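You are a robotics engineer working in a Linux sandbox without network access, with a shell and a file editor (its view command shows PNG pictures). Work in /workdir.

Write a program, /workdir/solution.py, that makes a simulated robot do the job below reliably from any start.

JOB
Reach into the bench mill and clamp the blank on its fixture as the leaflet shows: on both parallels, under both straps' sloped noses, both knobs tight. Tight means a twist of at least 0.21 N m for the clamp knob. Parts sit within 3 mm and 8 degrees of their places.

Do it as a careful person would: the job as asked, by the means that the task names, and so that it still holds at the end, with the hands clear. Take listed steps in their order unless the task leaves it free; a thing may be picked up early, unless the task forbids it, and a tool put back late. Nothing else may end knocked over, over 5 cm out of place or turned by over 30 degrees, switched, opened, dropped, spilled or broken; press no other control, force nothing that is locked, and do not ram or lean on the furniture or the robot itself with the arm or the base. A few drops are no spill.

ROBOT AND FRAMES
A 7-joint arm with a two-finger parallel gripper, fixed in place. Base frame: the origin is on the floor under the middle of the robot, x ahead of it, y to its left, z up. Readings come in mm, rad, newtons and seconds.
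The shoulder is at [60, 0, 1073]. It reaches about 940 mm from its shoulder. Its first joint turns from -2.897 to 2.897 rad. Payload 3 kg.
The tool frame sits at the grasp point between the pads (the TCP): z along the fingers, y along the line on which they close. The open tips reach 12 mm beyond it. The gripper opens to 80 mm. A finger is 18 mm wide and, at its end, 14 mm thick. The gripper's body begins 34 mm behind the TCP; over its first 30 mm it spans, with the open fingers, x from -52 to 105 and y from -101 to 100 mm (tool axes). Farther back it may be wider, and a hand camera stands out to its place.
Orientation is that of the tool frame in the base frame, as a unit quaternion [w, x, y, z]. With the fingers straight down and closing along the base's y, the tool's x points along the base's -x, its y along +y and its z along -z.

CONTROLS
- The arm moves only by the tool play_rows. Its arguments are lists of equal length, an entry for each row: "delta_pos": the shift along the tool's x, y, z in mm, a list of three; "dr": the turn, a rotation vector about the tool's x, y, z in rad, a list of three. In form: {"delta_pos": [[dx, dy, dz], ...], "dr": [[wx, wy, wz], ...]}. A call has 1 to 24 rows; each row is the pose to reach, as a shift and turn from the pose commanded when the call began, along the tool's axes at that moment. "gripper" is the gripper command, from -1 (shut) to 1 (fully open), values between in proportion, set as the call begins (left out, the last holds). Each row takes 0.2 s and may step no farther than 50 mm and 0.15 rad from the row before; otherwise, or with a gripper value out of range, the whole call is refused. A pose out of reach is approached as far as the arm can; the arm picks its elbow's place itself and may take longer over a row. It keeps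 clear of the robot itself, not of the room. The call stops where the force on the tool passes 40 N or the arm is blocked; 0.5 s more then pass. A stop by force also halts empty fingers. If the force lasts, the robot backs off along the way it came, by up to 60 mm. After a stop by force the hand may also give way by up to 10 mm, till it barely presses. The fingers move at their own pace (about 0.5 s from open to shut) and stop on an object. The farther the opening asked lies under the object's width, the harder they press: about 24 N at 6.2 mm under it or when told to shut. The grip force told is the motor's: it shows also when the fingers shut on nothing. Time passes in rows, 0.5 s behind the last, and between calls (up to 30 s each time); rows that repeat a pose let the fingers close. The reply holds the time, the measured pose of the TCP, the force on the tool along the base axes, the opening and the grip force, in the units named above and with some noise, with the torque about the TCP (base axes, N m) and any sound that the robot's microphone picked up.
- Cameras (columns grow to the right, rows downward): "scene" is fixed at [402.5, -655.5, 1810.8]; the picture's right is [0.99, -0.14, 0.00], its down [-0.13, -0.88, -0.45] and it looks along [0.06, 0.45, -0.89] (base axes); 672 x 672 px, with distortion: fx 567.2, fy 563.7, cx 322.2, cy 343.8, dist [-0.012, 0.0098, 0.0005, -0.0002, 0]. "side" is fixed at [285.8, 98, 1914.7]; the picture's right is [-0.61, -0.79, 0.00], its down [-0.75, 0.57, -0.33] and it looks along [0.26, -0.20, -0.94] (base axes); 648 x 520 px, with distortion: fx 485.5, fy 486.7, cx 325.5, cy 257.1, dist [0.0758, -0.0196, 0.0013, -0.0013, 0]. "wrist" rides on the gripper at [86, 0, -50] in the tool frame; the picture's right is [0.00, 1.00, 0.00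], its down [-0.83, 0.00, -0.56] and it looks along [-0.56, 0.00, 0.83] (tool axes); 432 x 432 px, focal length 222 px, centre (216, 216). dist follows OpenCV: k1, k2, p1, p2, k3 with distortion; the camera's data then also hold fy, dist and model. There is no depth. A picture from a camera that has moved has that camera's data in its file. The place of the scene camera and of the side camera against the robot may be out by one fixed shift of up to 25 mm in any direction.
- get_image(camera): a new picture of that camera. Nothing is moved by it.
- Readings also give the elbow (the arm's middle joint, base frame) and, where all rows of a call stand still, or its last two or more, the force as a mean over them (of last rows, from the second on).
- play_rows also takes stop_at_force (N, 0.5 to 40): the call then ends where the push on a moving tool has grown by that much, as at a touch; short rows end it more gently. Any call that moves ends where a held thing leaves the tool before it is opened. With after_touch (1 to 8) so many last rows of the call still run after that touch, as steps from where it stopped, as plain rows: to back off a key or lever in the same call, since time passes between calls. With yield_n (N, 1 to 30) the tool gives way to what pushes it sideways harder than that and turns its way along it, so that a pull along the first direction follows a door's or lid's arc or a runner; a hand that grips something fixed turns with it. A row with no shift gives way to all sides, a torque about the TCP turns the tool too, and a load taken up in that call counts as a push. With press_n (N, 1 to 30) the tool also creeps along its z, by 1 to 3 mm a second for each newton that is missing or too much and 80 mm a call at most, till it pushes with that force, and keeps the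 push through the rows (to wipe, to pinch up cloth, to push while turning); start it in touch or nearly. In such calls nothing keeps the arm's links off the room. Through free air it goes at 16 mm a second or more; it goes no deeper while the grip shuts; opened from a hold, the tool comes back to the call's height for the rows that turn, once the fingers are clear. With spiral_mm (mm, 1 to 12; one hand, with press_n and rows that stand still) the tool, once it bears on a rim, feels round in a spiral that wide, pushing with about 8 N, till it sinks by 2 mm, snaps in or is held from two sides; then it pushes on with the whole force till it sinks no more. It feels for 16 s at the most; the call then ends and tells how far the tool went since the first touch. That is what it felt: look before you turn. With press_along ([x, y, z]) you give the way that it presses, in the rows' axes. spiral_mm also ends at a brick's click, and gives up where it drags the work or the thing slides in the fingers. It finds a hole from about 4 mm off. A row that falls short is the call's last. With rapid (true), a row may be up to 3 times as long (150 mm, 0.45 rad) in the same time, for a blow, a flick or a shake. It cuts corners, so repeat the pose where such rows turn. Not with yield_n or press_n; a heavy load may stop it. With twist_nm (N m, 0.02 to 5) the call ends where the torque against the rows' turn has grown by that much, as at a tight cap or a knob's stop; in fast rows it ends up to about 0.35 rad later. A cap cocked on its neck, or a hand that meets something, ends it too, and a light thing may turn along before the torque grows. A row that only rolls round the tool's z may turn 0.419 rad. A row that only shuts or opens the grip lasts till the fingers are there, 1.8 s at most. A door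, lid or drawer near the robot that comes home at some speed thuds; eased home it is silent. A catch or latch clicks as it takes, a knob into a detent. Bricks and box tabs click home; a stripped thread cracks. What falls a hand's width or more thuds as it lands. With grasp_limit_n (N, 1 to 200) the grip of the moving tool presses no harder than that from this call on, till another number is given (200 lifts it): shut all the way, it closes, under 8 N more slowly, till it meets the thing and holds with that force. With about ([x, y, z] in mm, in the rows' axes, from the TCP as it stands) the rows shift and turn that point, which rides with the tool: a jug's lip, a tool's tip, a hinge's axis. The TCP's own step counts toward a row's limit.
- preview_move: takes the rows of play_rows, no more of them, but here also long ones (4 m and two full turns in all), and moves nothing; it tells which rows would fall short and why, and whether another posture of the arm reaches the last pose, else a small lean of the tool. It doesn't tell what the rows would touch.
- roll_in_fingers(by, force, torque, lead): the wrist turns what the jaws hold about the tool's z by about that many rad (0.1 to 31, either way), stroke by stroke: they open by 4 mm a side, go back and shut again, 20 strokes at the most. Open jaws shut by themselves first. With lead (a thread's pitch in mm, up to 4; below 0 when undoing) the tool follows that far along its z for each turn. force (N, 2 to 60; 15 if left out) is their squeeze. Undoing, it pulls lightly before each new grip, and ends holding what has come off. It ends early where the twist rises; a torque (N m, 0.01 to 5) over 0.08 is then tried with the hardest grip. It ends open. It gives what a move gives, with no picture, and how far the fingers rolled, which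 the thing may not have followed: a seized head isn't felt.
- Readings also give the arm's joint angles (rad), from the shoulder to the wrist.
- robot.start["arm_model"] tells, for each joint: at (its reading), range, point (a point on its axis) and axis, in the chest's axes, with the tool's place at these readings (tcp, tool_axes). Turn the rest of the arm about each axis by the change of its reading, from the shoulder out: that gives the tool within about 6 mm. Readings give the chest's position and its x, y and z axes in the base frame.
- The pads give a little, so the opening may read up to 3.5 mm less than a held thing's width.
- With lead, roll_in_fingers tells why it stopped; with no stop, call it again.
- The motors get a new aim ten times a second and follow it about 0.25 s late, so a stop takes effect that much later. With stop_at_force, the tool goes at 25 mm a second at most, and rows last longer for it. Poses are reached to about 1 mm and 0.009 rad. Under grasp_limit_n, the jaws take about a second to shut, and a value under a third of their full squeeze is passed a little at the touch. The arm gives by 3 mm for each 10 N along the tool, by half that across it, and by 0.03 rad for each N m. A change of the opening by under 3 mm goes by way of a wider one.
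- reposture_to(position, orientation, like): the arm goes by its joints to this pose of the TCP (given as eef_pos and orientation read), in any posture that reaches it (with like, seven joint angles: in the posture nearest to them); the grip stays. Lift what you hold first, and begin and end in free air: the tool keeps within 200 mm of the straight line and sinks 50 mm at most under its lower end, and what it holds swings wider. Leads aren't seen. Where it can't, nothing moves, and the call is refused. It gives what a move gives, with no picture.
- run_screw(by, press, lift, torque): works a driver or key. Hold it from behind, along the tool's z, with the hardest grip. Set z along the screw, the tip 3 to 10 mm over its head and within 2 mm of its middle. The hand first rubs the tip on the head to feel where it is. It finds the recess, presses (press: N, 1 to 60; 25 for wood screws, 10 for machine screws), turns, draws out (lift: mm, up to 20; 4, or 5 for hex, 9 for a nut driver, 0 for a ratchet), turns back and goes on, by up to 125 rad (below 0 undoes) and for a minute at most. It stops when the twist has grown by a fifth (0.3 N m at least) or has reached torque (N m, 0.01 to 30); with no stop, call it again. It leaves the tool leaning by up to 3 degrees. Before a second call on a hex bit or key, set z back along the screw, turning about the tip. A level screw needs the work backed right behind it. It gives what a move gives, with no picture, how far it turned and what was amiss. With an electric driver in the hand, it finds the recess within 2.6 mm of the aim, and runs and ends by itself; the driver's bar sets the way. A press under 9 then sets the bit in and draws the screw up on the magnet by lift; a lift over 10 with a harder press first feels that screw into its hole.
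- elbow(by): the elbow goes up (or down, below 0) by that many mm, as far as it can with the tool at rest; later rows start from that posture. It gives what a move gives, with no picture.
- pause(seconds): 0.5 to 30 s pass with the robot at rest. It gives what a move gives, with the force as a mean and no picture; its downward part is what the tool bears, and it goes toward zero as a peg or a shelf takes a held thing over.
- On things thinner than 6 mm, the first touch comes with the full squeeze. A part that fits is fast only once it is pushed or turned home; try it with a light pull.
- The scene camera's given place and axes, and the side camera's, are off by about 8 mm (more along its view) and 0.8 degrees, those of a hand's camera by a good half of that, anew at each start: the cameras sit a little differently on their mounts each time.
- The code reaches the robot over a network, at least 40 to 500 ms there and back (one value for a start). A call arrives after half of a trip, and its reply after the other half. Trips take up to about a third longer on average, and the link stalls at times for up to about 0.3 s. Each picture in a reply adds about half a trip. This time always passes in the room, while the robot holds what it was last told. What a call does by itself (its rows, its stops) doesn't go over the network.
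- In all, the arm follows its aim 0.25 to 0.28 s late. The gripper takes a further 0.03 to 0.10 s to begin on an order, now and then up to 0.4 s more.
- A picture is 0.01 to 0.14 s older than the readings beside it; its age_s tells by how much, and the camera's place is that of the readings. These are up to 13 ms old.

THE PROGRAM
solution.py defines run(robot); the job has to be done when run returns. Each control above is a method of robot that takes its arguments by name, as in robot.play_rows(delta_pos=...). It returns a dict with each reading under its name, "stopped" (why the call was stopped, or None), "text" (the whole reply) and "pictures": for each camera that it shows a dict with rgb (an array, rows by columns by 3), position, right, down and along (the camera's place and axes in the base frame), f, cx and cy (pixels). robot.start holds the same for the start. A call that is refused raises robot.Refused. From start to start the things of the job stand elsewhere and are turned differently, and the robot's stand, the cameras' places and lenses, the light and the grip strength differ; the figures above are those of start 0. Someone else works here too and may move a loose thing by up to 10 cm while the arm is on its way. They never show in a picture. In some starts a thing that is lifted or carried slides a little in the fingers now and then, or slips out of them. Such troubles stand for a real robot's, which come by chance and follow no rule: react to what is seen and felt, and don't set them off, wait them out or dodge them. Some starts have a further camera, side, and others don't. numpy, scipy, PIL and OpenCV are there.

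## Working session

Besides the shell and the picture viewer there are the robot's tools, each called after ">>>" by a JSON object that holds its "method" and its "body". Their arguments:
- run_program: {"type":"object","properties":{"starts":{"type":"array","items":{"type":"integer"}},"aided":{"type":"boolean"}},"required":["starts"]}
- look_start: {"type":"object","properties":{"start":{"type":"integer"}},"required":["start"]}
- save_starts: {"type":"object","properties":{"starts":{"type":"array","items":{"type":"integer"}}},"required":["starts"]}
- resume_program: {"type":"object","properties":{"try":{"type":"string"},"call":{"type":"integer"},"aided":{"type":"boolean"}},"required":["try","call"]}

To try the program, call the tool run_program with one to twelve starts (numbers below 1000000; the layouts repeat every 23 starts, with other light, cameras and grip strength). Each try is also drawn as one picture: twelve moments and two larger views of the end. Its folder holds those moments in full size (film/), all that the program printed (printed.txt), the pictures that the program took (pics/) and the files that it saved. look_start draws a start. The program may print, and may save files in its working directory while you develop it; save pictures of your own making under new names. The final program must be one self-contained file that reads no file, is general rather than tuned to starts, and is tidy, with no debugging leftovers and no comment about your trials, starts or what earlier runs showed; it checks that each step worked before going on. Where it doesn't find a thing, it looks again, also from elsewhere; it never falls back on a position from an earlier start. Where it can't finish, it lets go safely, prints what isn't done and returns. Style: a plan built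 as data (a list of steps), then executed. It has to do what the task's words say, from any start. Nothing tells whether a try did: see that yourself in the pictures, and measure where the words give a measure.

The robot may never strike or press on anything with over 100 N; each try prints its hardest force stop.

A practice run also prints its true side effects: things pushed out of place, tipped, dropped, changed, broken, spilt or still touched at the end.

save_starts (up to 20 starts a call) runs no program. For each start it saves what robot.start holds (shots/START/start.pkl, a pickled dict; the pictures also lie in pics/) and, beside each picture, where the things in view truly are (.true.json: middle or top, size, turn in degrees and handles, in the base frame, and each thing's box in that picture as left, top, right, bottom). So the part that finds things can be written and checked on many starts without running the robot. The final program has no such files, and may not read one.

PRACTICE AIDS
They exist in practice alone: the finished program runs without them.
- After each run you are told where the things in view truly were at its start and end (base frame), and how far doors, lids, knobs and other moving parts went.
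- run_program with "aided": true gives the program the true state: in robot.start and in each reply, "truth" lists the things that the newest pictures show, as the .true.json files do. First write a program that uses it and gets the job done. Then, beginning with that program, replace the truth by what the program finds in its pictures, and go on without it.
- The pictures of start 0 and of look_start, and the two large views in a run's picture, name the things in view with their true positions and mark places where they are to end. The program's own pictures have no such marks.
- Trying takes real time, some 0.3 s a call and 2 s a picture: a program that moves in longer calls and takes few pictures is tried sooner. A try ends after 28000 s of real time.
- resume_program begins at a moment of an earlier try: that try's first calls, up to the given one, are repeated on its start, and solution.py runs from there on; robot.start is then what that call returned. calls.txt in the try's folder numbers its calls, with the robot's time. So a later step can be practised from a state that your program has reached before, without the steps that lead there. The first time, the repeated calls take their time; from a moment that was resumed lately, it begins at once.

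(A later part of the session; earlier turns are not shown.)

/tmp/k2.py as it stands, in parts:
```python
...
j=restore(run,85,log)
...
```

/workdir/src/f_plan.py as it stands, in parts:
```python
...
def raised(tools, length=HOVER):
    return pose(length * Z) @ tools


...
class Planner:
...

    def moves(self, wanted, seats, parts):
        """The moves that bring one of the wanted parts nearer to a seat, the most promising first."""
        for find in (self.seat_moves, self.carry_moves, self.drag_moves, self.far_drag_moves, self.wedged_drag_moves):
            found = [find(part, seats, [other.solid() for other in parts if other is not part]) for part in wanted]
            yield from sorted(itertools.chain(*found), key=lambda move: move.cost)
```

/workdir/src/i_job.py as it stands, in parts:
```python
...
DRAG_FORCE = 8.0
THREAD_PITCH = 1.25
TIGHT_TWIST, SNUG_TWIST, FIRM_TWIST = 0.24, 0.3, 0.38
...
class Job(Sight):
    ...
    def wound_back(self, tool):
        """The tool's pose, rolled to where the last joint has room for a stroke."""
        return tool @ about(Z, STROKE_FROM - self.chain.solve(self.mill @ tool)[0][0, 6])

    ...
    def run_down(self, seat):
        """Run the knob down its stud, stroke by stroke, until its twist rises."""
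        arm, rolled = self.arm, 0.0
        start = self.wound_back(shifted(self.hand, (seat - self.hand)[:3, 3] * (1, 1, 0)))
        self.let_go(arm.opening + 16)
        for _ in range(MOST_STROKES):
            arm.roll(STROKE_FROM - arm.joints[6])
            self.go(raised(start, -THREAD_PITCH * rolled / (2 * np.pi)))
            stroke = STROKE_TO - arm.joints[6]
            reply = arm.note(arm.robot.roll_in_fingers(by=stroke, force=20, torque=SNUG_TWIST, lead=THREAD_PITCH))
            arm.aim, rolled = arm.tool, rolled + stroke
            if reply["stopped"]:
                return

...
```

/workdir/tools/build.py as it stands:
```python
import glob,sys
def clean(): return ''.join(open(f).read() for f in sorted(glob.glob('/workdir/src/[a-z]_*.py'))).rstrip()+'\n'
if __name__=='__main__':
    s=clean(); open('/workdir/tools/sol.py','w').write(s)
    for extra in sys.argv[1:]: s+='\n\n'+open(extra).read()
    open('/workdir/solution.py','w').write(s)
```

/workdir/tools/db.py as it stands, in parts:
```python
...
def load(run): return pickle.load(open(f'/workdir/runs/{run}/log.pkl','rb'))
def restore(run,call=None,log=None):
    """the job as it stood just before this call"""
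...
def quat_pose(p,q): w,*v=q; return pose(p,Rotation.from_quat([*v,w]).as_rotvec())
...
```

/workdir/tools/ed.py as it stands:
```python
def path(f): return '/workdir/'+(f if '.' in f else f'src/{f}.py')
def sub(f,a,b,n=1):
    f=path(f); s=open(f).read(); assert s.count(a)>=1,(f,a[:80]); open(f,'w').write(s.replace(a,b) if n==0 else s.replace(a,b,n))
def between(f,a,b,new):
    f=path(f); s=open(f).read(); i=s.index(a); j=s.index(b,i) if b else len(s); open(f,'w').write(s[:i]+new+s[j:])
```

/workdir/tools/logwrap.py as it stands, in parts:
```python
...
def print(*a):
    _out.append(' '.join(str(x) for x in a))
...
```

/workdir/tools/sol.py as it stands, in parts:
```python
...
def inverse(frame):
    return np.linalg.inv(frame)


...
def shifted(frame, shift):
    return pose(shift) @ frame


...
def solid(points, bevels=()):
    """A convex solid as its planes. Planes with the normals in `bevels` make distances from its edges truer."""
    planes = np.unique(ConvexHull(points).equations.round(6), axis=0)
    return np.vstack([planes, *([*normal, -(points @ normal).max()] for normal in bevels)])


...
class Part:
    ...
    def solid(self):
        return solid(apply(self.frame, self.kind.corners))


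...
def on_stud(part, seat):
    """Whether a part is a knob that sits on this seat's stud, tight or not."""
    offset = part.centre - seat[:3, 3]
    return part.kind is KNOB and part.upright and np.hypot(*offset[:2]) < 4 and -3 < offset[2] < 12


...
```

```bash
cd /workdir && grep -n -A3 'def in_mill' src/d_parts.py; cat > /tmp/t6.py <<'EOF'
from db import *
for s in (207,200,199):
    run=f'047_start{s}'; log=load(run)
    idx=[i for i,(n,kw,r) in enumerate(log) if n=='roll_in_fingers' and r['stopped']]
    for i in idx:
        r=log[i][2]; print(s,i,r['stopped'][:60],r['ft_torque'])
        out=[]
        for n,kw,r in log[i+1:i+32]:
            if n!='play_rows' or r['width']>36: break
            out.append(r['ft_torque'][2]); g=r['grasp_force']; w=r['width']
        print('   grip',g,w,out)
EOF
cd tools && export OMP_NUM_THREADS=1 && PYTHONPATH=$PYTHONPATH:. timeout 500 python3 /tmp/t6.py; grep -E 'roll_in|twist|started' ../runs/047_start207/out.txt | cut -c1-140 | tail -16
```

```text
91:    def in_mill(self):
92-        return self.centre[0] > -150 and abs(self.centre[1]) < 205
93-
94-    def near(self, other):
207 304 the twist at the wrist rose to the torque asked for [0.02, 0.03, -0.01]
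   grip 23.2 31.4 [0.01, 0.27, 0.13, 0.27, 0.3, 0.4, 0.4, 0.2, 0.28, 0.19, 0.18, 0.23, 0.32, 0.47, 0.29, 0.33, 0.23, 0.15, 0.28, 0.35, 0.37, 0.36, 0.27, 0.24, 0.15, 0.23, 0.34, 0.4, 0.35]
207 413 the twist at the wrist rose to the torque asked for [0.01, 0.03, -0.03]
   grip 22.4 30.7 [-0.01, 0.12, 0.23, 0.24, 0.2, 0.26, 0.11, 0.14, 0.11, 0.24, 0.25, 0.26, 0.16, 0.19, 0.08, 0.16, 0.24, 0.33, 0.21, 0.22, 0.17, 0.13, 0.21, 0.18, 0.22, 0.18, 0.13, 0.18, -0.01]
200 356 the twist at the wrist rose to the torque asked for [0.02, 0.0, 0.0]
   grip 22.3 31.1 [0.01, 0.3, 0.44, 0.36, 0.31, 0.36, 0.12, 0.18, 0.14, 0.37, 0.42, 0.3, 0.38, 0.31, 0.17, 0.26, 0.36, 0.42, 0.34, 0.25, 0.25, 0.16, 0.25, 0.27, 0.45, 0.33, 0.28, 0.1, 0.1]
200 472 the twist at the wrist rose to the torque asked for [-0.01, -0.01, -0.03]
   grip 21.7 31.3 [-0.1, 0.21, 0.17, 0.09, 0.14, -0.02, 0.23, 0.23, 0.32, 0.16, 0.22, 0.28, -0.09, 0.1, 0.15, 0.22, 0.37, 0.34, 0.3, 0.14, 0.14, 0.25, 0.17, 0.33, 0.18, -0.04, 0.23, 0.13, 0.0]
199 275 the twist at the wrist rose to the torque asked for [0.0, 0.04, 0.0]
   grip 44.2 31.1 [0.03, 0.28, 0.51, 0.49, 0.52]
199 365 the twist at the wrist rose to the torque asked for [-0.03, 0.0, 0.04]
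   grip 44.2 30.7 [-0.03, 0.51, 0.54, 0.64]
   #304 roll_in_fingers the twist at the wrist rose to the torque asked for ['fingers rolled: 2.182', 'strokes: 3']
a knob bears a twist of 0.35 N m
   started [  0.2 -62.3  88.7]
   #380 roll_in_fingers  ['fingers rolled: 2.967', 'strokes: 2']
   #383 roll_in_fingers  ['fingers rolled: 2.967', 'strokes: 2']
   #386 roll_in_fingers  ['fingers rolled: 2.967', 'strokes: 2']
   #389 roll_in_fingers  ['fingers rolled: 2.967', 'strokes: 2']
   #392 roll_in_fingers  ['fingers rolled: 2.967', 'strokes: 2']
   #395 roll_in_fingers  ['fingers rolled: 2.967', 'strokes: 2']
   #398 roll_in_fingers  ['fingers rolled: 2.95', 'strokes: 2']
   #401 roll_in_fingers  ['fingers rolled: 2.967', 'strokes: 2']
   #404 roll_in_fingers  ['fingers rolled: 2.95', 'strokes: 2']
   #407 roll_in_fingers  ['fingers rolled: 2.95', 'strokes: 2']
   #410 roll_in_fingers  ['fingers rolled: 2.95', 'strokes: 4']
   #413 roll_in_fingers the twist at the wrist rose to the torque asked for ['fingers rolled: 0.297', 'strokes: 2']
a knob bears a twist of 0.25 N m
```

```bash
cd /workdir && grep -h 'roll_in_fingers [a-z]' runs/0[2-4]*/out.txt | sed 's/.*roll_in_fingers //; s/\[.*//' | sort | uniq -c; grep -H -o 'bears a twist of [0-9.]*' runs/0[34]*/out.txt runs/0[34]*/printed.txt | awk '{print $NF, $1}' | sort | head -14; grep -h 'gripped True' runs/0[34]*/out.txt | awk '{print int($NF)}' | sort -n | uniq -c | head -8; grep -l 'gripped True [0-9.]* \(1[0-9]\|20\|21\)\.' runs/0[34]*/out.txt
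```

```text
      2 the jaws are shut, and hold nothing 
    327 the twist at the wrist rose to the torque asked for 
0.00 runs/044_start180/out.txt:bears
0.25 runs/047_start207/out.txt:bears
0.31 runs/047_start200/out.txt:bears
0.34 runs/031_start115/out.txt:bears
0.35 runs/044_start176/out.txt:bears
0.35 runs/047_start207/out.txt:bears
0.36 runs/037_start1001/printed.txt:bears
0.37 runs/037_start1008/printed.txt:bears
0.37 runs/047_start200/out.txt:bears
0.38 runs/030_start108/out.txt:bears
0.38 runs/031_start112/out.txt:bears
0.38 runs/031_start120/out.txt:bears
0.38 runs/032_start126/out.txt:bears
0.38 runs/034_start192/out.txt:bears
      4 19
     13 20
     25 21
     48 22
     41 23
     10 24
      8 25
     18 26
runs/034_start261/out.txt
runs/044_start183/out.txt
runs/046_start189/out.txt
runs/046_start191/out.txt
runs/046_start198/out.txt
runs/047_start200/out.txt
```

```bash
cd /workdir && grep -n -E -A4 '^KNOB =' src/d_parts.py; grep -h started runs/04[4-7]*/out.txt | awk '{gsub(/[\[\]]/,""); print int($NF)}' | sort -n | uniq -c | tr '\n' ';'; grep -B6 -A1 'started' runs/047_start207/out.txt | cut -c1-140; cat > /tmp/t6.py <<'EOF'
from db import *
for s in (207,200,199,198,191,189):
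    run=f'04{7 if s>198 else 6}_start{s}'; log=load(run); j=restore(run,log=log)
    idx=[i for i,(n,kw,r) in enumerate(log) if n=='roll_in_fingers' and r['stopped']]
    for i in idx:
        out=[];F=[]
        for n,kw,r in log[i+1:i+32]:
            if n!='play_rows' or r['width']>36: break
            out.append(r['ft_torque'][2]); g=r['grasp_force']; w=r['width']; T=inverse(j.mill)@quat_pose(r['eef_pos'],r['orientation']); F.append(r['wrist_force'])
        print(s,'grip',g,w,T[:3,3].round(1),'mean',np.mean(out[1:]).round(2),'n',len(out),'F',np.mean(F,0).round(1))
EOF
cd tools && export OMP_NUM_THREADS=1 && PYTHONPATH=$PYTHONPATH:. timeout 500 python3 /tmp/t6.py
```

```text
60:KNOB = Kind("knob", "red", [turned([(15.7, -1.5), (15.9, 10.3), (15, 12.5)]), turned([(9.1, -12.5), (9.1, -1.5)], 12)],
61-            [0 * X, QUARTER * Y, 1.065 * Y, np.pi * Y], 24, 0.3)
62-KINDS = [PARALLEL, BLANK, STRAP, KNOB]
63-PARALLEL_ABOVE_POCKET = Kind("parallel", "steel", [lattice((-38, 38), (-6, 6), (-5.5, 12))], [], 2, 0, bevel=0.6)
64-
      2 74;      4 75;      1 76;     16 77;     23 78;      5 79;      8 81;     10 82;      1 85;      1 88;      1 94;   gripped True 31.3 23.1
   lowered [ 0.2 -0.7 -0.2] [ 0.1 -0.1  0.1] [0.5, 0.2, 0.7]
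seat knob [  80. -400.  -87.] [ 0. 62. 65.] 7 w 32.0 t 499.4
   refined [0.1 0.6 0. ] [ 0.  -0.  -1.1] 0.81
   gripped True 31.3 22.6
   lowered [0.2 0.6 7. ] [-0.1  0.2 -0.1] [0.7, 0.4, -0.8]
   started [ 0.6 61.6 82.7]
   #274 roll_in_fingers  ['fingers rolled: 2.967', 'strokes: 2']
--
   gripped True 31.2 23.1
   lowered [-0.6 -0.4 -0.3] [-0.2  0.2  0. ] [0.0, 0.2, 0.7]
seat knob [  80. -401.  -87.] [  0. -62.  65.] 7 w 32.0 t 763.9
   refined [ 0.2  0.4 -0. ] [-0.   0.  -4.1] 0.81
   gripped True 31.4 23.2
   lowered [-0.3  0.2  7.7] [ 0.  -0.1  0.1] [-0.9, 0.5, -0.2]
   started [  0.2 -62.3  88.7]
   #380 roll_in_fingers  ['fingers rolled: 2.967', 'strokes: 2']
207 grip 23.2 31.4 [ 0.1 61.6 76. ] mean 0.29 n 29 F [0.1 0.5 0.3]
207 grip 22.4 30.7 [ -0.7 -62.1  83.8] mean 0.18 n 29 F [-1.4  0.9  1.2]
200 grip 22.3 31.1 [ 0.4 61.5 77.2] mean 0.28 n 29 F [-0.1 -0.2  0.4]
200 grip 21.7 31.3 [  0.1 -62.1  72.7] mean 0.18 n 29 F [ 0.1 -0.   0.2]
199 grip 44.2 31.1 [-0.3 61.8 72. ] mean 0.45 n 5 F [0.5 0.2 0. ]
199 grip 44.2 30.7 [ -0.2 -61.8  72.8] mean 0.56 n 4 F [ 0.2 -0.9  1.2]
198 grip 19.7 31.6 [-0.4 61.7 70.7] mean 0.28 n 29 F [0.8 0.4 0.1]
198 grip 20.1 31.8 [ -0.6 -61.7  69.4] mean 0.33 n 21 F [0.1 0.7 0.1]
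191 grip 22.3 31.4 [ 0.3 61.3 71.8] mean 0.42 n 5 F [-1.1 -1.   0.6]
191 grip 21.3 31.1 [ -0.6 -62.   70.9] mean 0.27 n 18 F [-0.1  0.  -0.2]
189 grip 21.0 31.4 [ 0.1 61.9 69. ] mean 0.38 n 9 F [0.6 0.3 0.8]
189 grip 21.3 31.4 [ -0.3 -61.8  77. ] mean 0.38 n 7 F [-0.1  0.  -1.2]
```

```bash
cd /workdir && cat > /tmp/e.py <<'EOF'
from ed import *
between('f_plan','    def moves(self','            yield from','''    def moves(self, wanted, seats, parts):
        """The moves that bring a wanted part nearer to a seat: first for those in the mill, and the plainest first."""
        finders = self.seat_moves, self.carry_moves, self.drag_moves, self.far_drag_moves, self.wedged_drag_moves
        for in_mill, find in itertools.product((True, False), finders):
            found = [find(part, seats, [other.solid() for other in parts if other is not part])
                     for part in wanted if part.in_mill == in_mill]
''')
sub('i_job','''        start = self.wound_back(shifted(self.hand, (seat - self.hand)[:3, 3] * (1, 1, 0)))
''','''        above = raised(seat, min((self.hand - seat)[2, 3], HOLD_OVER_SEAT))
        start = self.wound_back(shifted(self.hand, (above - self.hand)[:3, 3]))
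''')
sub('i_job','THREAD_PITCH = 1.25','THREAD_PITCH, HOLD_OVER_SEAT = 1.25, 13.0')
EOF
PYTHONPATH=$PYTHONPATH:tools python3 /tmp/e.py && python3 tools/build.py tools/logwrap.py; grep -n -E '.{121,}' src/*.py; tail -9 src/f_plan.py; sed -n '/def run_down/,/def pull_up/p' src/i_job.py
```

```text
        return sorted(moves, key=lambda move: move.cost)[:6]

    def moves(self, wanted, seats, parts):
        """The moves that bring a wanted part nearer to a seat: first for those in the mill, and the plainest first."""
        finders = self.seat_moves, self.carry_moves, self.drag_moves, self.far_drag_moves, self.wedged_drag_moves
        for in_mill, find in itertools.product((True, False), finders):
            found = [find(part, seats, [other.solid() for other in parts if other is not part])
                     for part in wanted if part.in_mill == in_mill]
            yield from sorted(itertools.chain(*found), key=lambda move: move.cost)
    def run_down(self, seat):
        """Run the knob down its stud, stroke by stroke, until its twist rises."""
        arm, rolled = self.arm, 0.0
        above = raised(seat, min((self.hand - seat)[2, 3], HOLD_OVER_SEAT))
        start = self.wound_back(shifted(self.hand, (above - self.hand)[:3, 3]))
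        self.let_go(arm.opening + 16)
        for _ in range(MOST_STROKES):
            arm.roll(STROKE_FROM - arm.joints[6])
            self.go(raised(start, -THREAD_PITCH * rolled / (2 * np.pi)))
            stroke = STROKE_TO - arm.joints[6]
            reply = arm.note(arm.robot.roll_in_fingers(by=stroke, force=20, torque=SNUG_TWIST, lead=THREAD_PITCH))
            arm.aim, rolled = arm.tool, rolled + stroke
            if reply["stopped"]:
                return

    def pull_up(self):
```

>>> {"method": "run_program", "body": {"starts": [207], "aided": true}}

```text
start 207: the program ran to its end; ended at 1069 s after 475 calls; force stops 0; side effects: none; picture: runs/048_start207/film.png
truly, at the start (base frame, mm): short blank middle [879.0, 141.0, 751.0], turned 82.0 degrees; short parallel middle [767.0, 29.0, 752.0], turned 105.0 degrees; clamp strap middle [473.0, -425.0, 747.0], turned -67.0 degrees; short parallel middle [852.0, -26.0, 752.0], turned -50.0 degrees; clamp strap middle [294.0, -351.0, 747.0], turned -55.0 degrees; clamp knob middle [533.0, -505.0, 752.0], turned -101.0 degrees; clamp knob middle [523.0, -603.0, 752.0], turned -39.0 degrees
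truly, at the end (base frame, mm): short blank middle [651.0, -226.0, 868.0], turned 45.0 degrees; clamp strap middle [606.0, -270.0, 886.0], turned -134.0 degrees; short parallel middle [639.0, -214.0, 845.0], turned -135.0 degrees; clamp strap middle [693.0, -183.0, 886.0], turned 44.0 degrees; clamp knob middle [607.0, -270.0, 905.0], turned 103.0 degrees; clamp knob middle [694.0, -182.0, 905.0], turned 173.0 degrees
done: the hand clear
```

```bash
cd /workdir && cat > /tmp/e.py <<'EOF'
from ed import *
between('f_plan','    def moves(self','            yield from','''    def moves(self, wanted, seats, parts):
        """The moves that bring a wanted part nearer to a seat: first for those in the mill, and the plainest first."""
        finders = self.seat_moves, self.carry_moves, self.drag_moves, self.far_drag_moves, self.wedged_drag_moves
        movable = [part for part in wanted if not any(on_stud(part, seat) for seat in seats)]
        for in_mill, find in itertools.product((True, False), finders):
            found = [find(part, seats, [other.solid() for other in parts if other is not part])
                     for part in (wanted if find == self.seat_moves else movable) if part.in_mill == in_mill]
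''')
EOF
PYTHONPATH=$PYTHONPATH:tools python3 /tmp/e.py && python3 tools/build.py tools/logwrap.py; grep -n -E '.{121,}' src/*.py; grep -E 'twist of|started|LOST' runs/048_start207/out.txt; rm -rf /tmp/src_bak13; cp -r src /tmp/src_bak13
```

```text
   LOST parallel at [17.  1. 27.]
   started [-0.7 61.7 78.6]
a knob bears a twist of 0.39 N m
   LOST knob at [ 116. -298.  -12.]
   started [ -0.4 -62.3  78.2]
a knob bears a twist of 0.37 N m
```

>>> {"method": "run_program", "body": {"starts": [211,212,213,214,216,217,218,219,220,221,222,223], "aided": true}}

```text
start 211: the program ran to its end; ended at 852 s after 371 calls; force stops 0; side effects: none; picture: runs/049_start211/film.png
truly, at the start (base frame, mm): short blank middle [594.0, -192.0, 751.0], turned 130.0 degrees; short parallel middle [766.0, -357.0, 752.0], turned 133.0 degrees; clamp strap middle [65.0, -691.0, 747.0], turned 39.0 degrees; short parallel middle [478.0, -238.0, 752.0], turned -145.0 degrees; clamp strap middle [244.0, -771.0, 747.0], turned 146.0 degrees; clamp knob middle [176.0, -581.0, 752.0], turned 24.0 degrees; clamp knob middle [144.0, -778.0, 752.0], turned 34.0 degrees
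truly, at the end (base frame, mm): short blank middle [473.0, -474.0, 868.0], turned 44.0 degrees; short parallel middle [486.0, -486.0, 845.0], turned -135.0 degrees; clamp strap middle [518.0, -430.0, 886.0], turned 45.0 degrees; short parallel middle [462.0, -462.0, 845.0], turned -135.0 degrees; clamp strap middle [429.0, -518.0, 886.0], turned -135.0 degrees; clamp knob middle [430.0, -518.0, 905.0], turned -161.0 degrees; clamp knob middle [518.0, -430.0, 905.0], turned -150.0 degrees
done: the hand clear

start 212: the program ran to its end; ended at 824 s after 376 calls; force stops 0; side effects: none; picture: runs/049_start212/film.png
truly, at the start (base frame, mm): short blank middle [165.0, 392.0, 751.0], turned -43.0 degrees; short parallel middle [51.0, 518.0, 752.0], turned 114.0 degrees; clamp strap middle [522.0, 155.0, 747.0], turned -63.0 degrees; short parallel middle [145.0, 580.0, 752.0], turned -166.0 degrees; clamp strap middle [654.0, 177.0, 747.0], turned 46.0 degrees; clamp knob middle [657.0, 83.0, 752.0], turned 155.0 degrees; clamp knob middle [689.0, 299.0, 752.0], turned 46.0 degrees
truly, at the end (base frame, mm): short blank middle [368.0, 439.0, 868.0], turned -45.0 degrees; short parallel middle [380.0, 450.0, 845.0], turned 135.0 degrees; clamp strap middle [324.0, 482.0, 886.0], turned 135.0 degrees; short parallel middle [356.0, 426.0, 845.0], turned -45.0 degrees; clamp strap middle [411.0, 395.0, 886.0], turned -45.0 degrees; clamp knob middle [324.0, 482.0, 905.0], turned 11.0 degrees; clamp knob middle [411.0, 395.0, 905.0], turned -124.0 degrees
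done: the hand clear

start 213: the program ran to its end; ended at 1029 s after 416 calls; force stops 0; side effects: none; picture: runs/049_start213/film.png
truly, at the start (base frame, mm): short blank middle [835.0, -420.0, 751.0], turned 110.0 degrees; short parallel middle [714.0, -521.0, 752.0], turned 81.0 degrees; clamp strap middle [71.0, -385.0, 747.0], turned 168.0 degrees; short parallel middle [684.0, -344.0, 752.0], turned -171.0 degrees; clamp strap middle [162.0, -649.0, 747.0], turned 145.0 degrees; clamp knob middle [-22.0, -663.0, 752.0], turned 22.0 degrees; clamp knob middle [128.0, -523.0, 752.0], turned -28.0 degrees
truly, at the end (base frame, mm): short blank middle [400.0, -521.0, 868.0], turned 0.0 degrees; short parallel middle [401.0, -503.0, 845.0], turned -180.0 degrees; clamp strap middle [338.0, -521.0, 886.0], turned -180.0 degrees; short parallel middle [400.0, -537.0, 845.0], turned -180.0 degrees; clamp strap middle [461.0, -521.0, 886.0], turned 0.0 degrees; clamp knob middle [462.0, -520.0, 905.0], turned -132.0 degrees; clamp knob middle [338.0, -520.0, 905.0], turned 91.0 degrees
done: the hand clear

start 214: the program ran to its end; ended at 966 s after 412 calls; force stops 0; side effects: none; picture: runs/049_start214/film.png
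truly, at the start (base frame, mm): short blank middle [557.0, 720.0, 751.0], turned -19.0 degrees; short parallel middle [482.0, 521.0, 752.0], turned 52.0 degrees; clamp strap middle [395.0, 148.0, 747.0], turned 82.0 degrees; short parallel middle [630.0, 501.0, 752.0], turned 7.0 degrees; clamp strap middle [547.0, -126.0, 747.0], turned -76.0 degrees; clamp knob middle [461.0, -72.0, 752.0], turned -12.0 degrees
truly, at the end (base frame, mm): short blank middle [569.0, 250.0, 868.0], turned -90.0 degrees; short parallel middle [587.0, 250.0, 845.0], turned -90.0 degrees; clamp strap middle [571.0, 188.0, 886.0], turned -90.0 degrees; short parallel middle [553.0, 250.0, 845.0], turned 90.0 degrees; clamp strap middle [570.0, 312.0, 886.0], turned 90.0 degrees; clamp knob middle [570.0, 312.0, 905.0], turned -157.0 degrees; clamp knob middle [570.0, 188.0, 905.0], turned 151.0 degrees
done: the hand clear

start 216: the program ran to its end; ended at 858 s after 348 calls; force stops 0; side effects: none; picture: runs/049_start216/film.png
truly, at the start (base frame, mm): short blank middle [193.0, 843.0, 751.0], turned 58.0 degrees; short parallel middle [390.0, 751.0, 752.0], turned 37.0 degrees; clamp strap middle [740.0, 273.0, 747.0], turned 64.0 degrees; short parallel middle [259.0, 751.0, 752.0], turned -145.0 degrees; clamp strap middle [366.0, 419.0, 747.0], turned 137.0 degrees; clamp knob middle [644.0, 189.0, 752.0], turned 11.0 degrees; clamp knob middle [719.0, 201.0, 752.0], turned -40.0 degrees
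truly, at the end (base frame, mm): short blank middle [509.0, 509.0, 868.0], turned 135.0 degrees; short parallel middle [497.0, 498.0, 845.0], turned -45.0 degrees; clamp strap middle [465.0, 553.0, 886.0], turned 135.0 degrees; short parallel middle [521.0, 522.0, 845.0], turned 135.0 degrees; clamp strap middle [552.0, 466.0, 886.0], turned -45.0 degrees; clamp knob middle [553.0, 465.0, 905.0], turned 153.0 degrees; clamp knob middle [465.0, 553.0, 905.0], turned 142.0 degrees
done: the hand clear

start 217: the program ran to its end; ended at 787 s after 325 calls; force stops 0; side effects: none; picture: runs/049_start217/film.png
truly, at the start (base frame, mm): short blank middle [-10.0, 787.0, 751.0], turned -12.0 degrees; short parallel middle [-90.0, 675.0, 752.0], turned 14.0 degrees; clamp strap middle [530.0, 274.0, 747.0], turned 120.0 degrees; short parallel middle [89.0, 677.0, 752.0], turned 99.0 degrees; clamp strap middle [682.0, 285.0, 747.0], turned 56.0 degrees; clamp knob middle [471.0, 101.0, 752.0], turned 146.0 degrees; clamp knob middle [451.0, 247.0, 752.0], turned 116.0 degrees
truly, at the end (base frame, mm): short blank middle [297.0, 510.0, 868.0], turned -45.0 degrees; short parallel middle [309.0, 521.0, 845.0], turned -45.0 degrees; clamp strap middle [341.0, 466.0, 886.0], turned -45.0 degrees; short parallel middle [284.0, 497.0, 845.0], turned 135.0 degrees; clamp strap middle [253.0, 553.0, 886.0], turned 135.0 degrees; clamp knob middle [253.0, 553.0, 905.0], turned 46.0 degrees; clamp knob middle [341.0, 465.0, 905.0], turned -9.0 degrees
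done: the hand clear

start 218: the program ran to its end; ended at 993 s after 390 calls; force stops 0; side effects: none; picture: runs/049_start218/film.png
truly, at the start (base frame, mm): short blank middle [938.0, -43.0, 751.0], turned -81.0 degrees; short parallel middle [850.0, 4.0, 752.0], turned 6.0 degrees; clamp strap middle [358.0, -365.0, 747.0], turned -61.0 degrees; short parallel middle [877.0, -174.0, 752.0], turned -52.0 degrees; clamp strap middle [305.0, -557.0, 747.0], turned -171.0 degrees; clamp knob middle [423.0, -474.0, 752.0], turned -18.0 degrees; clamp knob middle [535.0, -558.0, 752.0], turned -142.0 degrees
truly, at the end (base frame, mm): short blank middle [650.0, -297.0, 868.0], turned -136.0 degrees; short parallel middle [663.0, -309.0, 845.0], turned 45.0 degrees; clamp strap middle [607.0, -340.0, 886.0], turned -135.0 degrees; short parallel middle [638.0, -285.0, 845.0], turned -135.0 degrees; clamp strap middle [694.0, -255.0, 886.0], turned 45.0 degrees; clamp knob middle [694.0, -253.0, 905.0], turned 156.0 degrees; clamp knob middle [607.0, -341.0, 905.0], turned 119.0 degrees
done: the hand clear

start 219: the program ran to its end; ended at 941 s after 409 calls; force stops 0; side effects: none; picture: runs/049_start219/film.png
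truly, at the start (base frame, mm): short blank middle [499.0, 732.0, 751.0], turned -12.0 degrees; short parallel middle [560.0, 571.0, 752.0], turned -26.0 degrees; clamp strap middle [496.0, 39.0, 747.0], turned -16.0 degrees; short parallel middle [622.0, 564.0, 752.0], turned -93.0 degrees; clamp strap middle [439.0, 130.0, 747.0], turned 40.0 degrees; clamp knob middle [573.0, 35.0, 752.0], turned 29.0 degrees; clamp knob middle [716.0, -27.0, 752.0], turned -70.0 degrees
truly, at the end (base frame, mm): short blank middle [620.0, 300.0, 868.0], turned -90.0 degrees; short parallel middle [637.0, 301.0, 845.0], turned -90.0 degrees; clamp strap middle [620.0, 238.0, 886.0], turned -90.0 degrees; short parallel middle [603.0, 301.0, 845.0], turned -90.0 degrees; clamp strap middle [620.0, 361.0, 886.0], turned 90.0 degrees; clamp knob middle [620.0, 362.0, 905.0], turned -127.0 degrees; clamp knob middle [620.0, 238.0, 905.0], turned 134.0 degrees
done: the hand clear

start 220: the program ran to its end; ended at 879 s after 341 calls; force stops 0; side effects: none; picture: runs/049_start220/film.png
truly, at the start (base frame, mm): short blank middle [135.0, 709.0, 751.0], turned 133.0 degrees; short parallel middle [169.0, 806.0, 752.0], turned -153.0 degrees; clamp strap middle [852.0, 215.0, 747.0], turned -125.0 degrees; short parallel middle [268.0, 702.0, 752.0], turned -24.0 degrees; clamp strap middle [681.0, 177.0, 747.0], turned -75.0 degrees; clamp knob middle [652.0, 266.0, 752.0], turned 32.0 degrees
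truly, at the end (base frame, mm): short blank middle [474.0, 545.0, 868.0], turned 135.0 degrees; short parallel middle [486.0, 557.0, 845.0], turned 135.0 degrees; clamp strap middle [518.0, 501.0, 886.0], turned -45.0 degrees; short parallel middle [462.0, 533.0, 845.0], turned -45.0 degrees; clamp strap middle [430.0, 588.0, 886.0], turned 135.0 degrees; clamp knob middle [518.0, 501.0, 905.0], turned -39.0 degrees; clamp knob middle [430.0, 588.0, 905.0], turned -97.0 degrees
done: the hand clear

start 221: the program ran to its end; ended at 899 s after 383 calls; force stops 0; side effects: none; picture: runs/049_start221/film.png
truly, at the start (base frame, mm): short blank middle [553.0, 396.0, 751.0], turned 4.0 degrees; short parallel middle [416.0, 351.0, 752.0], turned -103.0 degrees; clamp strap middle [470.0, -211.0, 747.0], turned 46.0 degrees; short parallel middle [703.0, 349.0, 752.0], turned -93.0 degrees; clamp strap middle [542.0, -155.0, 747.0], turned -68.0 degrees; clamp knob middle [738.0, -154.0, 752.0], turned 29.0 degrees; clamp knob middle [668.0, -250.0, 752.0], turned -7.0 degrees
truly, at the end (base frame, mm): short blank middle [620.0, 100.0, 868.0], turned 90.0 degrees; short parallel middle [637.0, 100.0, 845.0], turned 90.0 degrees; clamp strap middle [620.0, 162.0, 886.0], turned 90.0 degrees; short parallel middle [603.0, 100.0, 845.0], turned -90.0 degrees; clamp strap middle [620.0, 38.0, 886.0], turned -90.0 degrees; clamp knob middle [620.0, 38.0, 905.0], turned -177.0 degrees; clamp knob middle [620.0, 162.0, 905.0], turned -154.0 degrees
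done: the hand clear

start 222: the program ran to its end; ended at 1005 s after 416 calls; force stops 0; side effects: none; picture: runs/049_start222/film.png
truly, at the start (base frame, mm): short blank middle [112.0, 748.0, 751.0], turned -171.0 degrees; short parallel middle [325.0, 747.0, 752.0], turned -68.0 degrees; clamp strap middle [516.0, 200.0, 747.0], turned 17.0 degrees; short parallel middle [167.0, 595.0, 752.0], turned 93.0 degrees; clamp strap middle [661.0, 305.0, 747.0], turned 0.0 degrees; clamp knob middle [547.0, 268.0, 752.0], turned 161.0 degrees; clamp knob middle [741.0, 232.0, 752.0], turned 66.0 degrees
truly, at the end (base frame, mm): short blank middle [438.0, 510.0, 868.0], turned 135.0 degrees; short parallel middle [426.0, 497.0, 845.0], turned 135.0 degrees; clamp strap middle [395.0, 553.0, 886.0], turned 135.0 degrees; short parallel middle [451.0, 521.0, 845.0], turned 135.0 degrees; clamp strap middle [481.0, 465.0, 886.0], turned -45.0 degrees; clamp knob middle [482.0, 465.0, 905.0], turned -39.0 degrees; clamp knob middle [395.0, 553.0, 905.0], turned -141.0 degrees
done: the hand clear

start 223: the program ran to its end; ended at 1113 s after 453 calls; force stops 0; side effects: none; picture: runs/049_start223/film.png
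truly, at the start (base frame, mm): short blank middle [866.0, 278.0, 751.0], turned -107.0 degrees; short parallel middle [626.0, 128.0, 752.0], turned 47.0 degrees; clamp strap middle [350.0, -169.0, 747.0], turned 102.0 degrees; short parallel middle [784.0, 94.0, 752.0], turned 130.0 degrees; clamp strap middle [463.0, -276.0, 747.0], turned -37.0 degrees; clamp knob middle [419.0, -375.0, 752.0], turned -169.0 degrees; clamp knob middle [619.0, -397.0, 752.0], turned 173.0 degrees
truly, at the end (base frame, mm): short blank middle [651.0, -85.0, 868.0], turned -135.0 degrees; clamp strap middle [695.0, -41.0, 886.0], turned 45.0 degrees; short parallel middle [639.0, -73.0, 845.0], turned 45.0 degrees; clamp strap middle [607.0, -129.0, 886.0], turned -135.0 degrees; clamp knob middle [694.0, -41.0, 905.0], turned 158.0 degrees; clamp knob middle [607.0, -129.0, 905.0], turned 50.0 degrees
done: the hand clear
```

```bash
cd /workdir; diff -rq src /tmp/src_bak13; for d in runs/049_*; do echo "$d lost $(grep -c LOST $d/out.txt) twists $(grep -o 'twist of [0-9.]*' $d/out.txt | cut -c10- | tr '\n' ' ') giveups $(grep -c 'given up' $d/out.txt) falsegrip $(grep -c 'gripped False' $d/out.txt) rough $(grep -c rough $d/out.txt) drags $(grep -c ^drag $d/out.txt)"; done; grep -h -A2 rough runs/049_*/out.txt | cut -c1-120
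```

```text
runs/049_start211 lost 0 twists 0.40 0.44  giveups 0 falsegrip 0 rough 0 drags 0
runs/049_start212 lost 0 twists 0.41 0.43  giveups 0 falsegrip 0 rough 0 drags 1
runs/049_start213 lost 2 twists 0.45 0.50  giveups 0 falsegrip 0 rough 0 drags 1
runs/049_start214 lost 2 twists 0.49 0.40  giveups 0 falsegrip 0 rough 0 drags 3
runs/049_start216 lost 0 twists 0.42 0.40  giveups 0 falsegrip 0 rough 0 drags 2
runs/049_start217 lost 0 twists 0.44 0.39  giveups 0 falsegrip 0 rough 0 drags 0
runs/049_start218 lost 0 twists 0.46 0.41  giveups 0 falsegrip 2 rough 0 drags 4
runs/049_start219 lost 1 twists 0.42 0.40  giveups 0 falsegrip 0 rough 0 drags 4
runs/049_start220 lost 0 twists 0.43 0.39  giveups 0 falsegrip 0 rough 0 drags 1
runs/049_start221 lost 0 twists 0.41 0.46  giveups 0 falsegrip 0 rough 0 drags 2
runs/049_start222 lost 0 twists 0.44 0.49  giveups 0 falsegrip 0 rough 0 drags 4
runs/049_start223 lost 2 twists 0.39 0.43  giveups 0 falsegrip 0 rough 1 drags 4
   rough [-16.1   0.3   3.6] [124.  125.9   7.6]
   seen [ 0.1 -0.2 -0.3] [-179.9   -2.    -1.3] 0.67
done: both parallels in their pockets
```

```bash
cd /workdir && python3 tools/build.py && wc -l solution.py && grep -c -E '.{121,}' solution.py; grep -n -i -E 'pickle|open\(|truth|logwrap|start [0-9]|trial|debug|TODO' solution.py; python3 -m pyflakes solution.py 2>&1 | head; python3 - <<'EOF'
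import ast,re
s=open('/workdir/solution.py').read(); t=ast.parse(s)
names=set()
for n in ast.walk(t):
    if isinstance(n,(ast.FunctionDef,ast.ClassDef)): names.add(n.name)
for n in t.body:
    if isinstance(n,ast.Assign):
        for x in ast.walk(n.targets[0]):
            if isinstance(x,ast.Name): names.add(x.id)
print('unused:',[n for n in names if len(re.findall(r'\b'+n+r'\b',s))<2])
EOF
cp solution.py /tmp/final_candidate3.py; diff /tmp/final_candidate2.py solution.py | grep -c '^[<>]'
```

```text
2064 solution.py
0
python3.13: No module named pyflakes
unused: ['__getitem__', '__len__', 'run']
114
```

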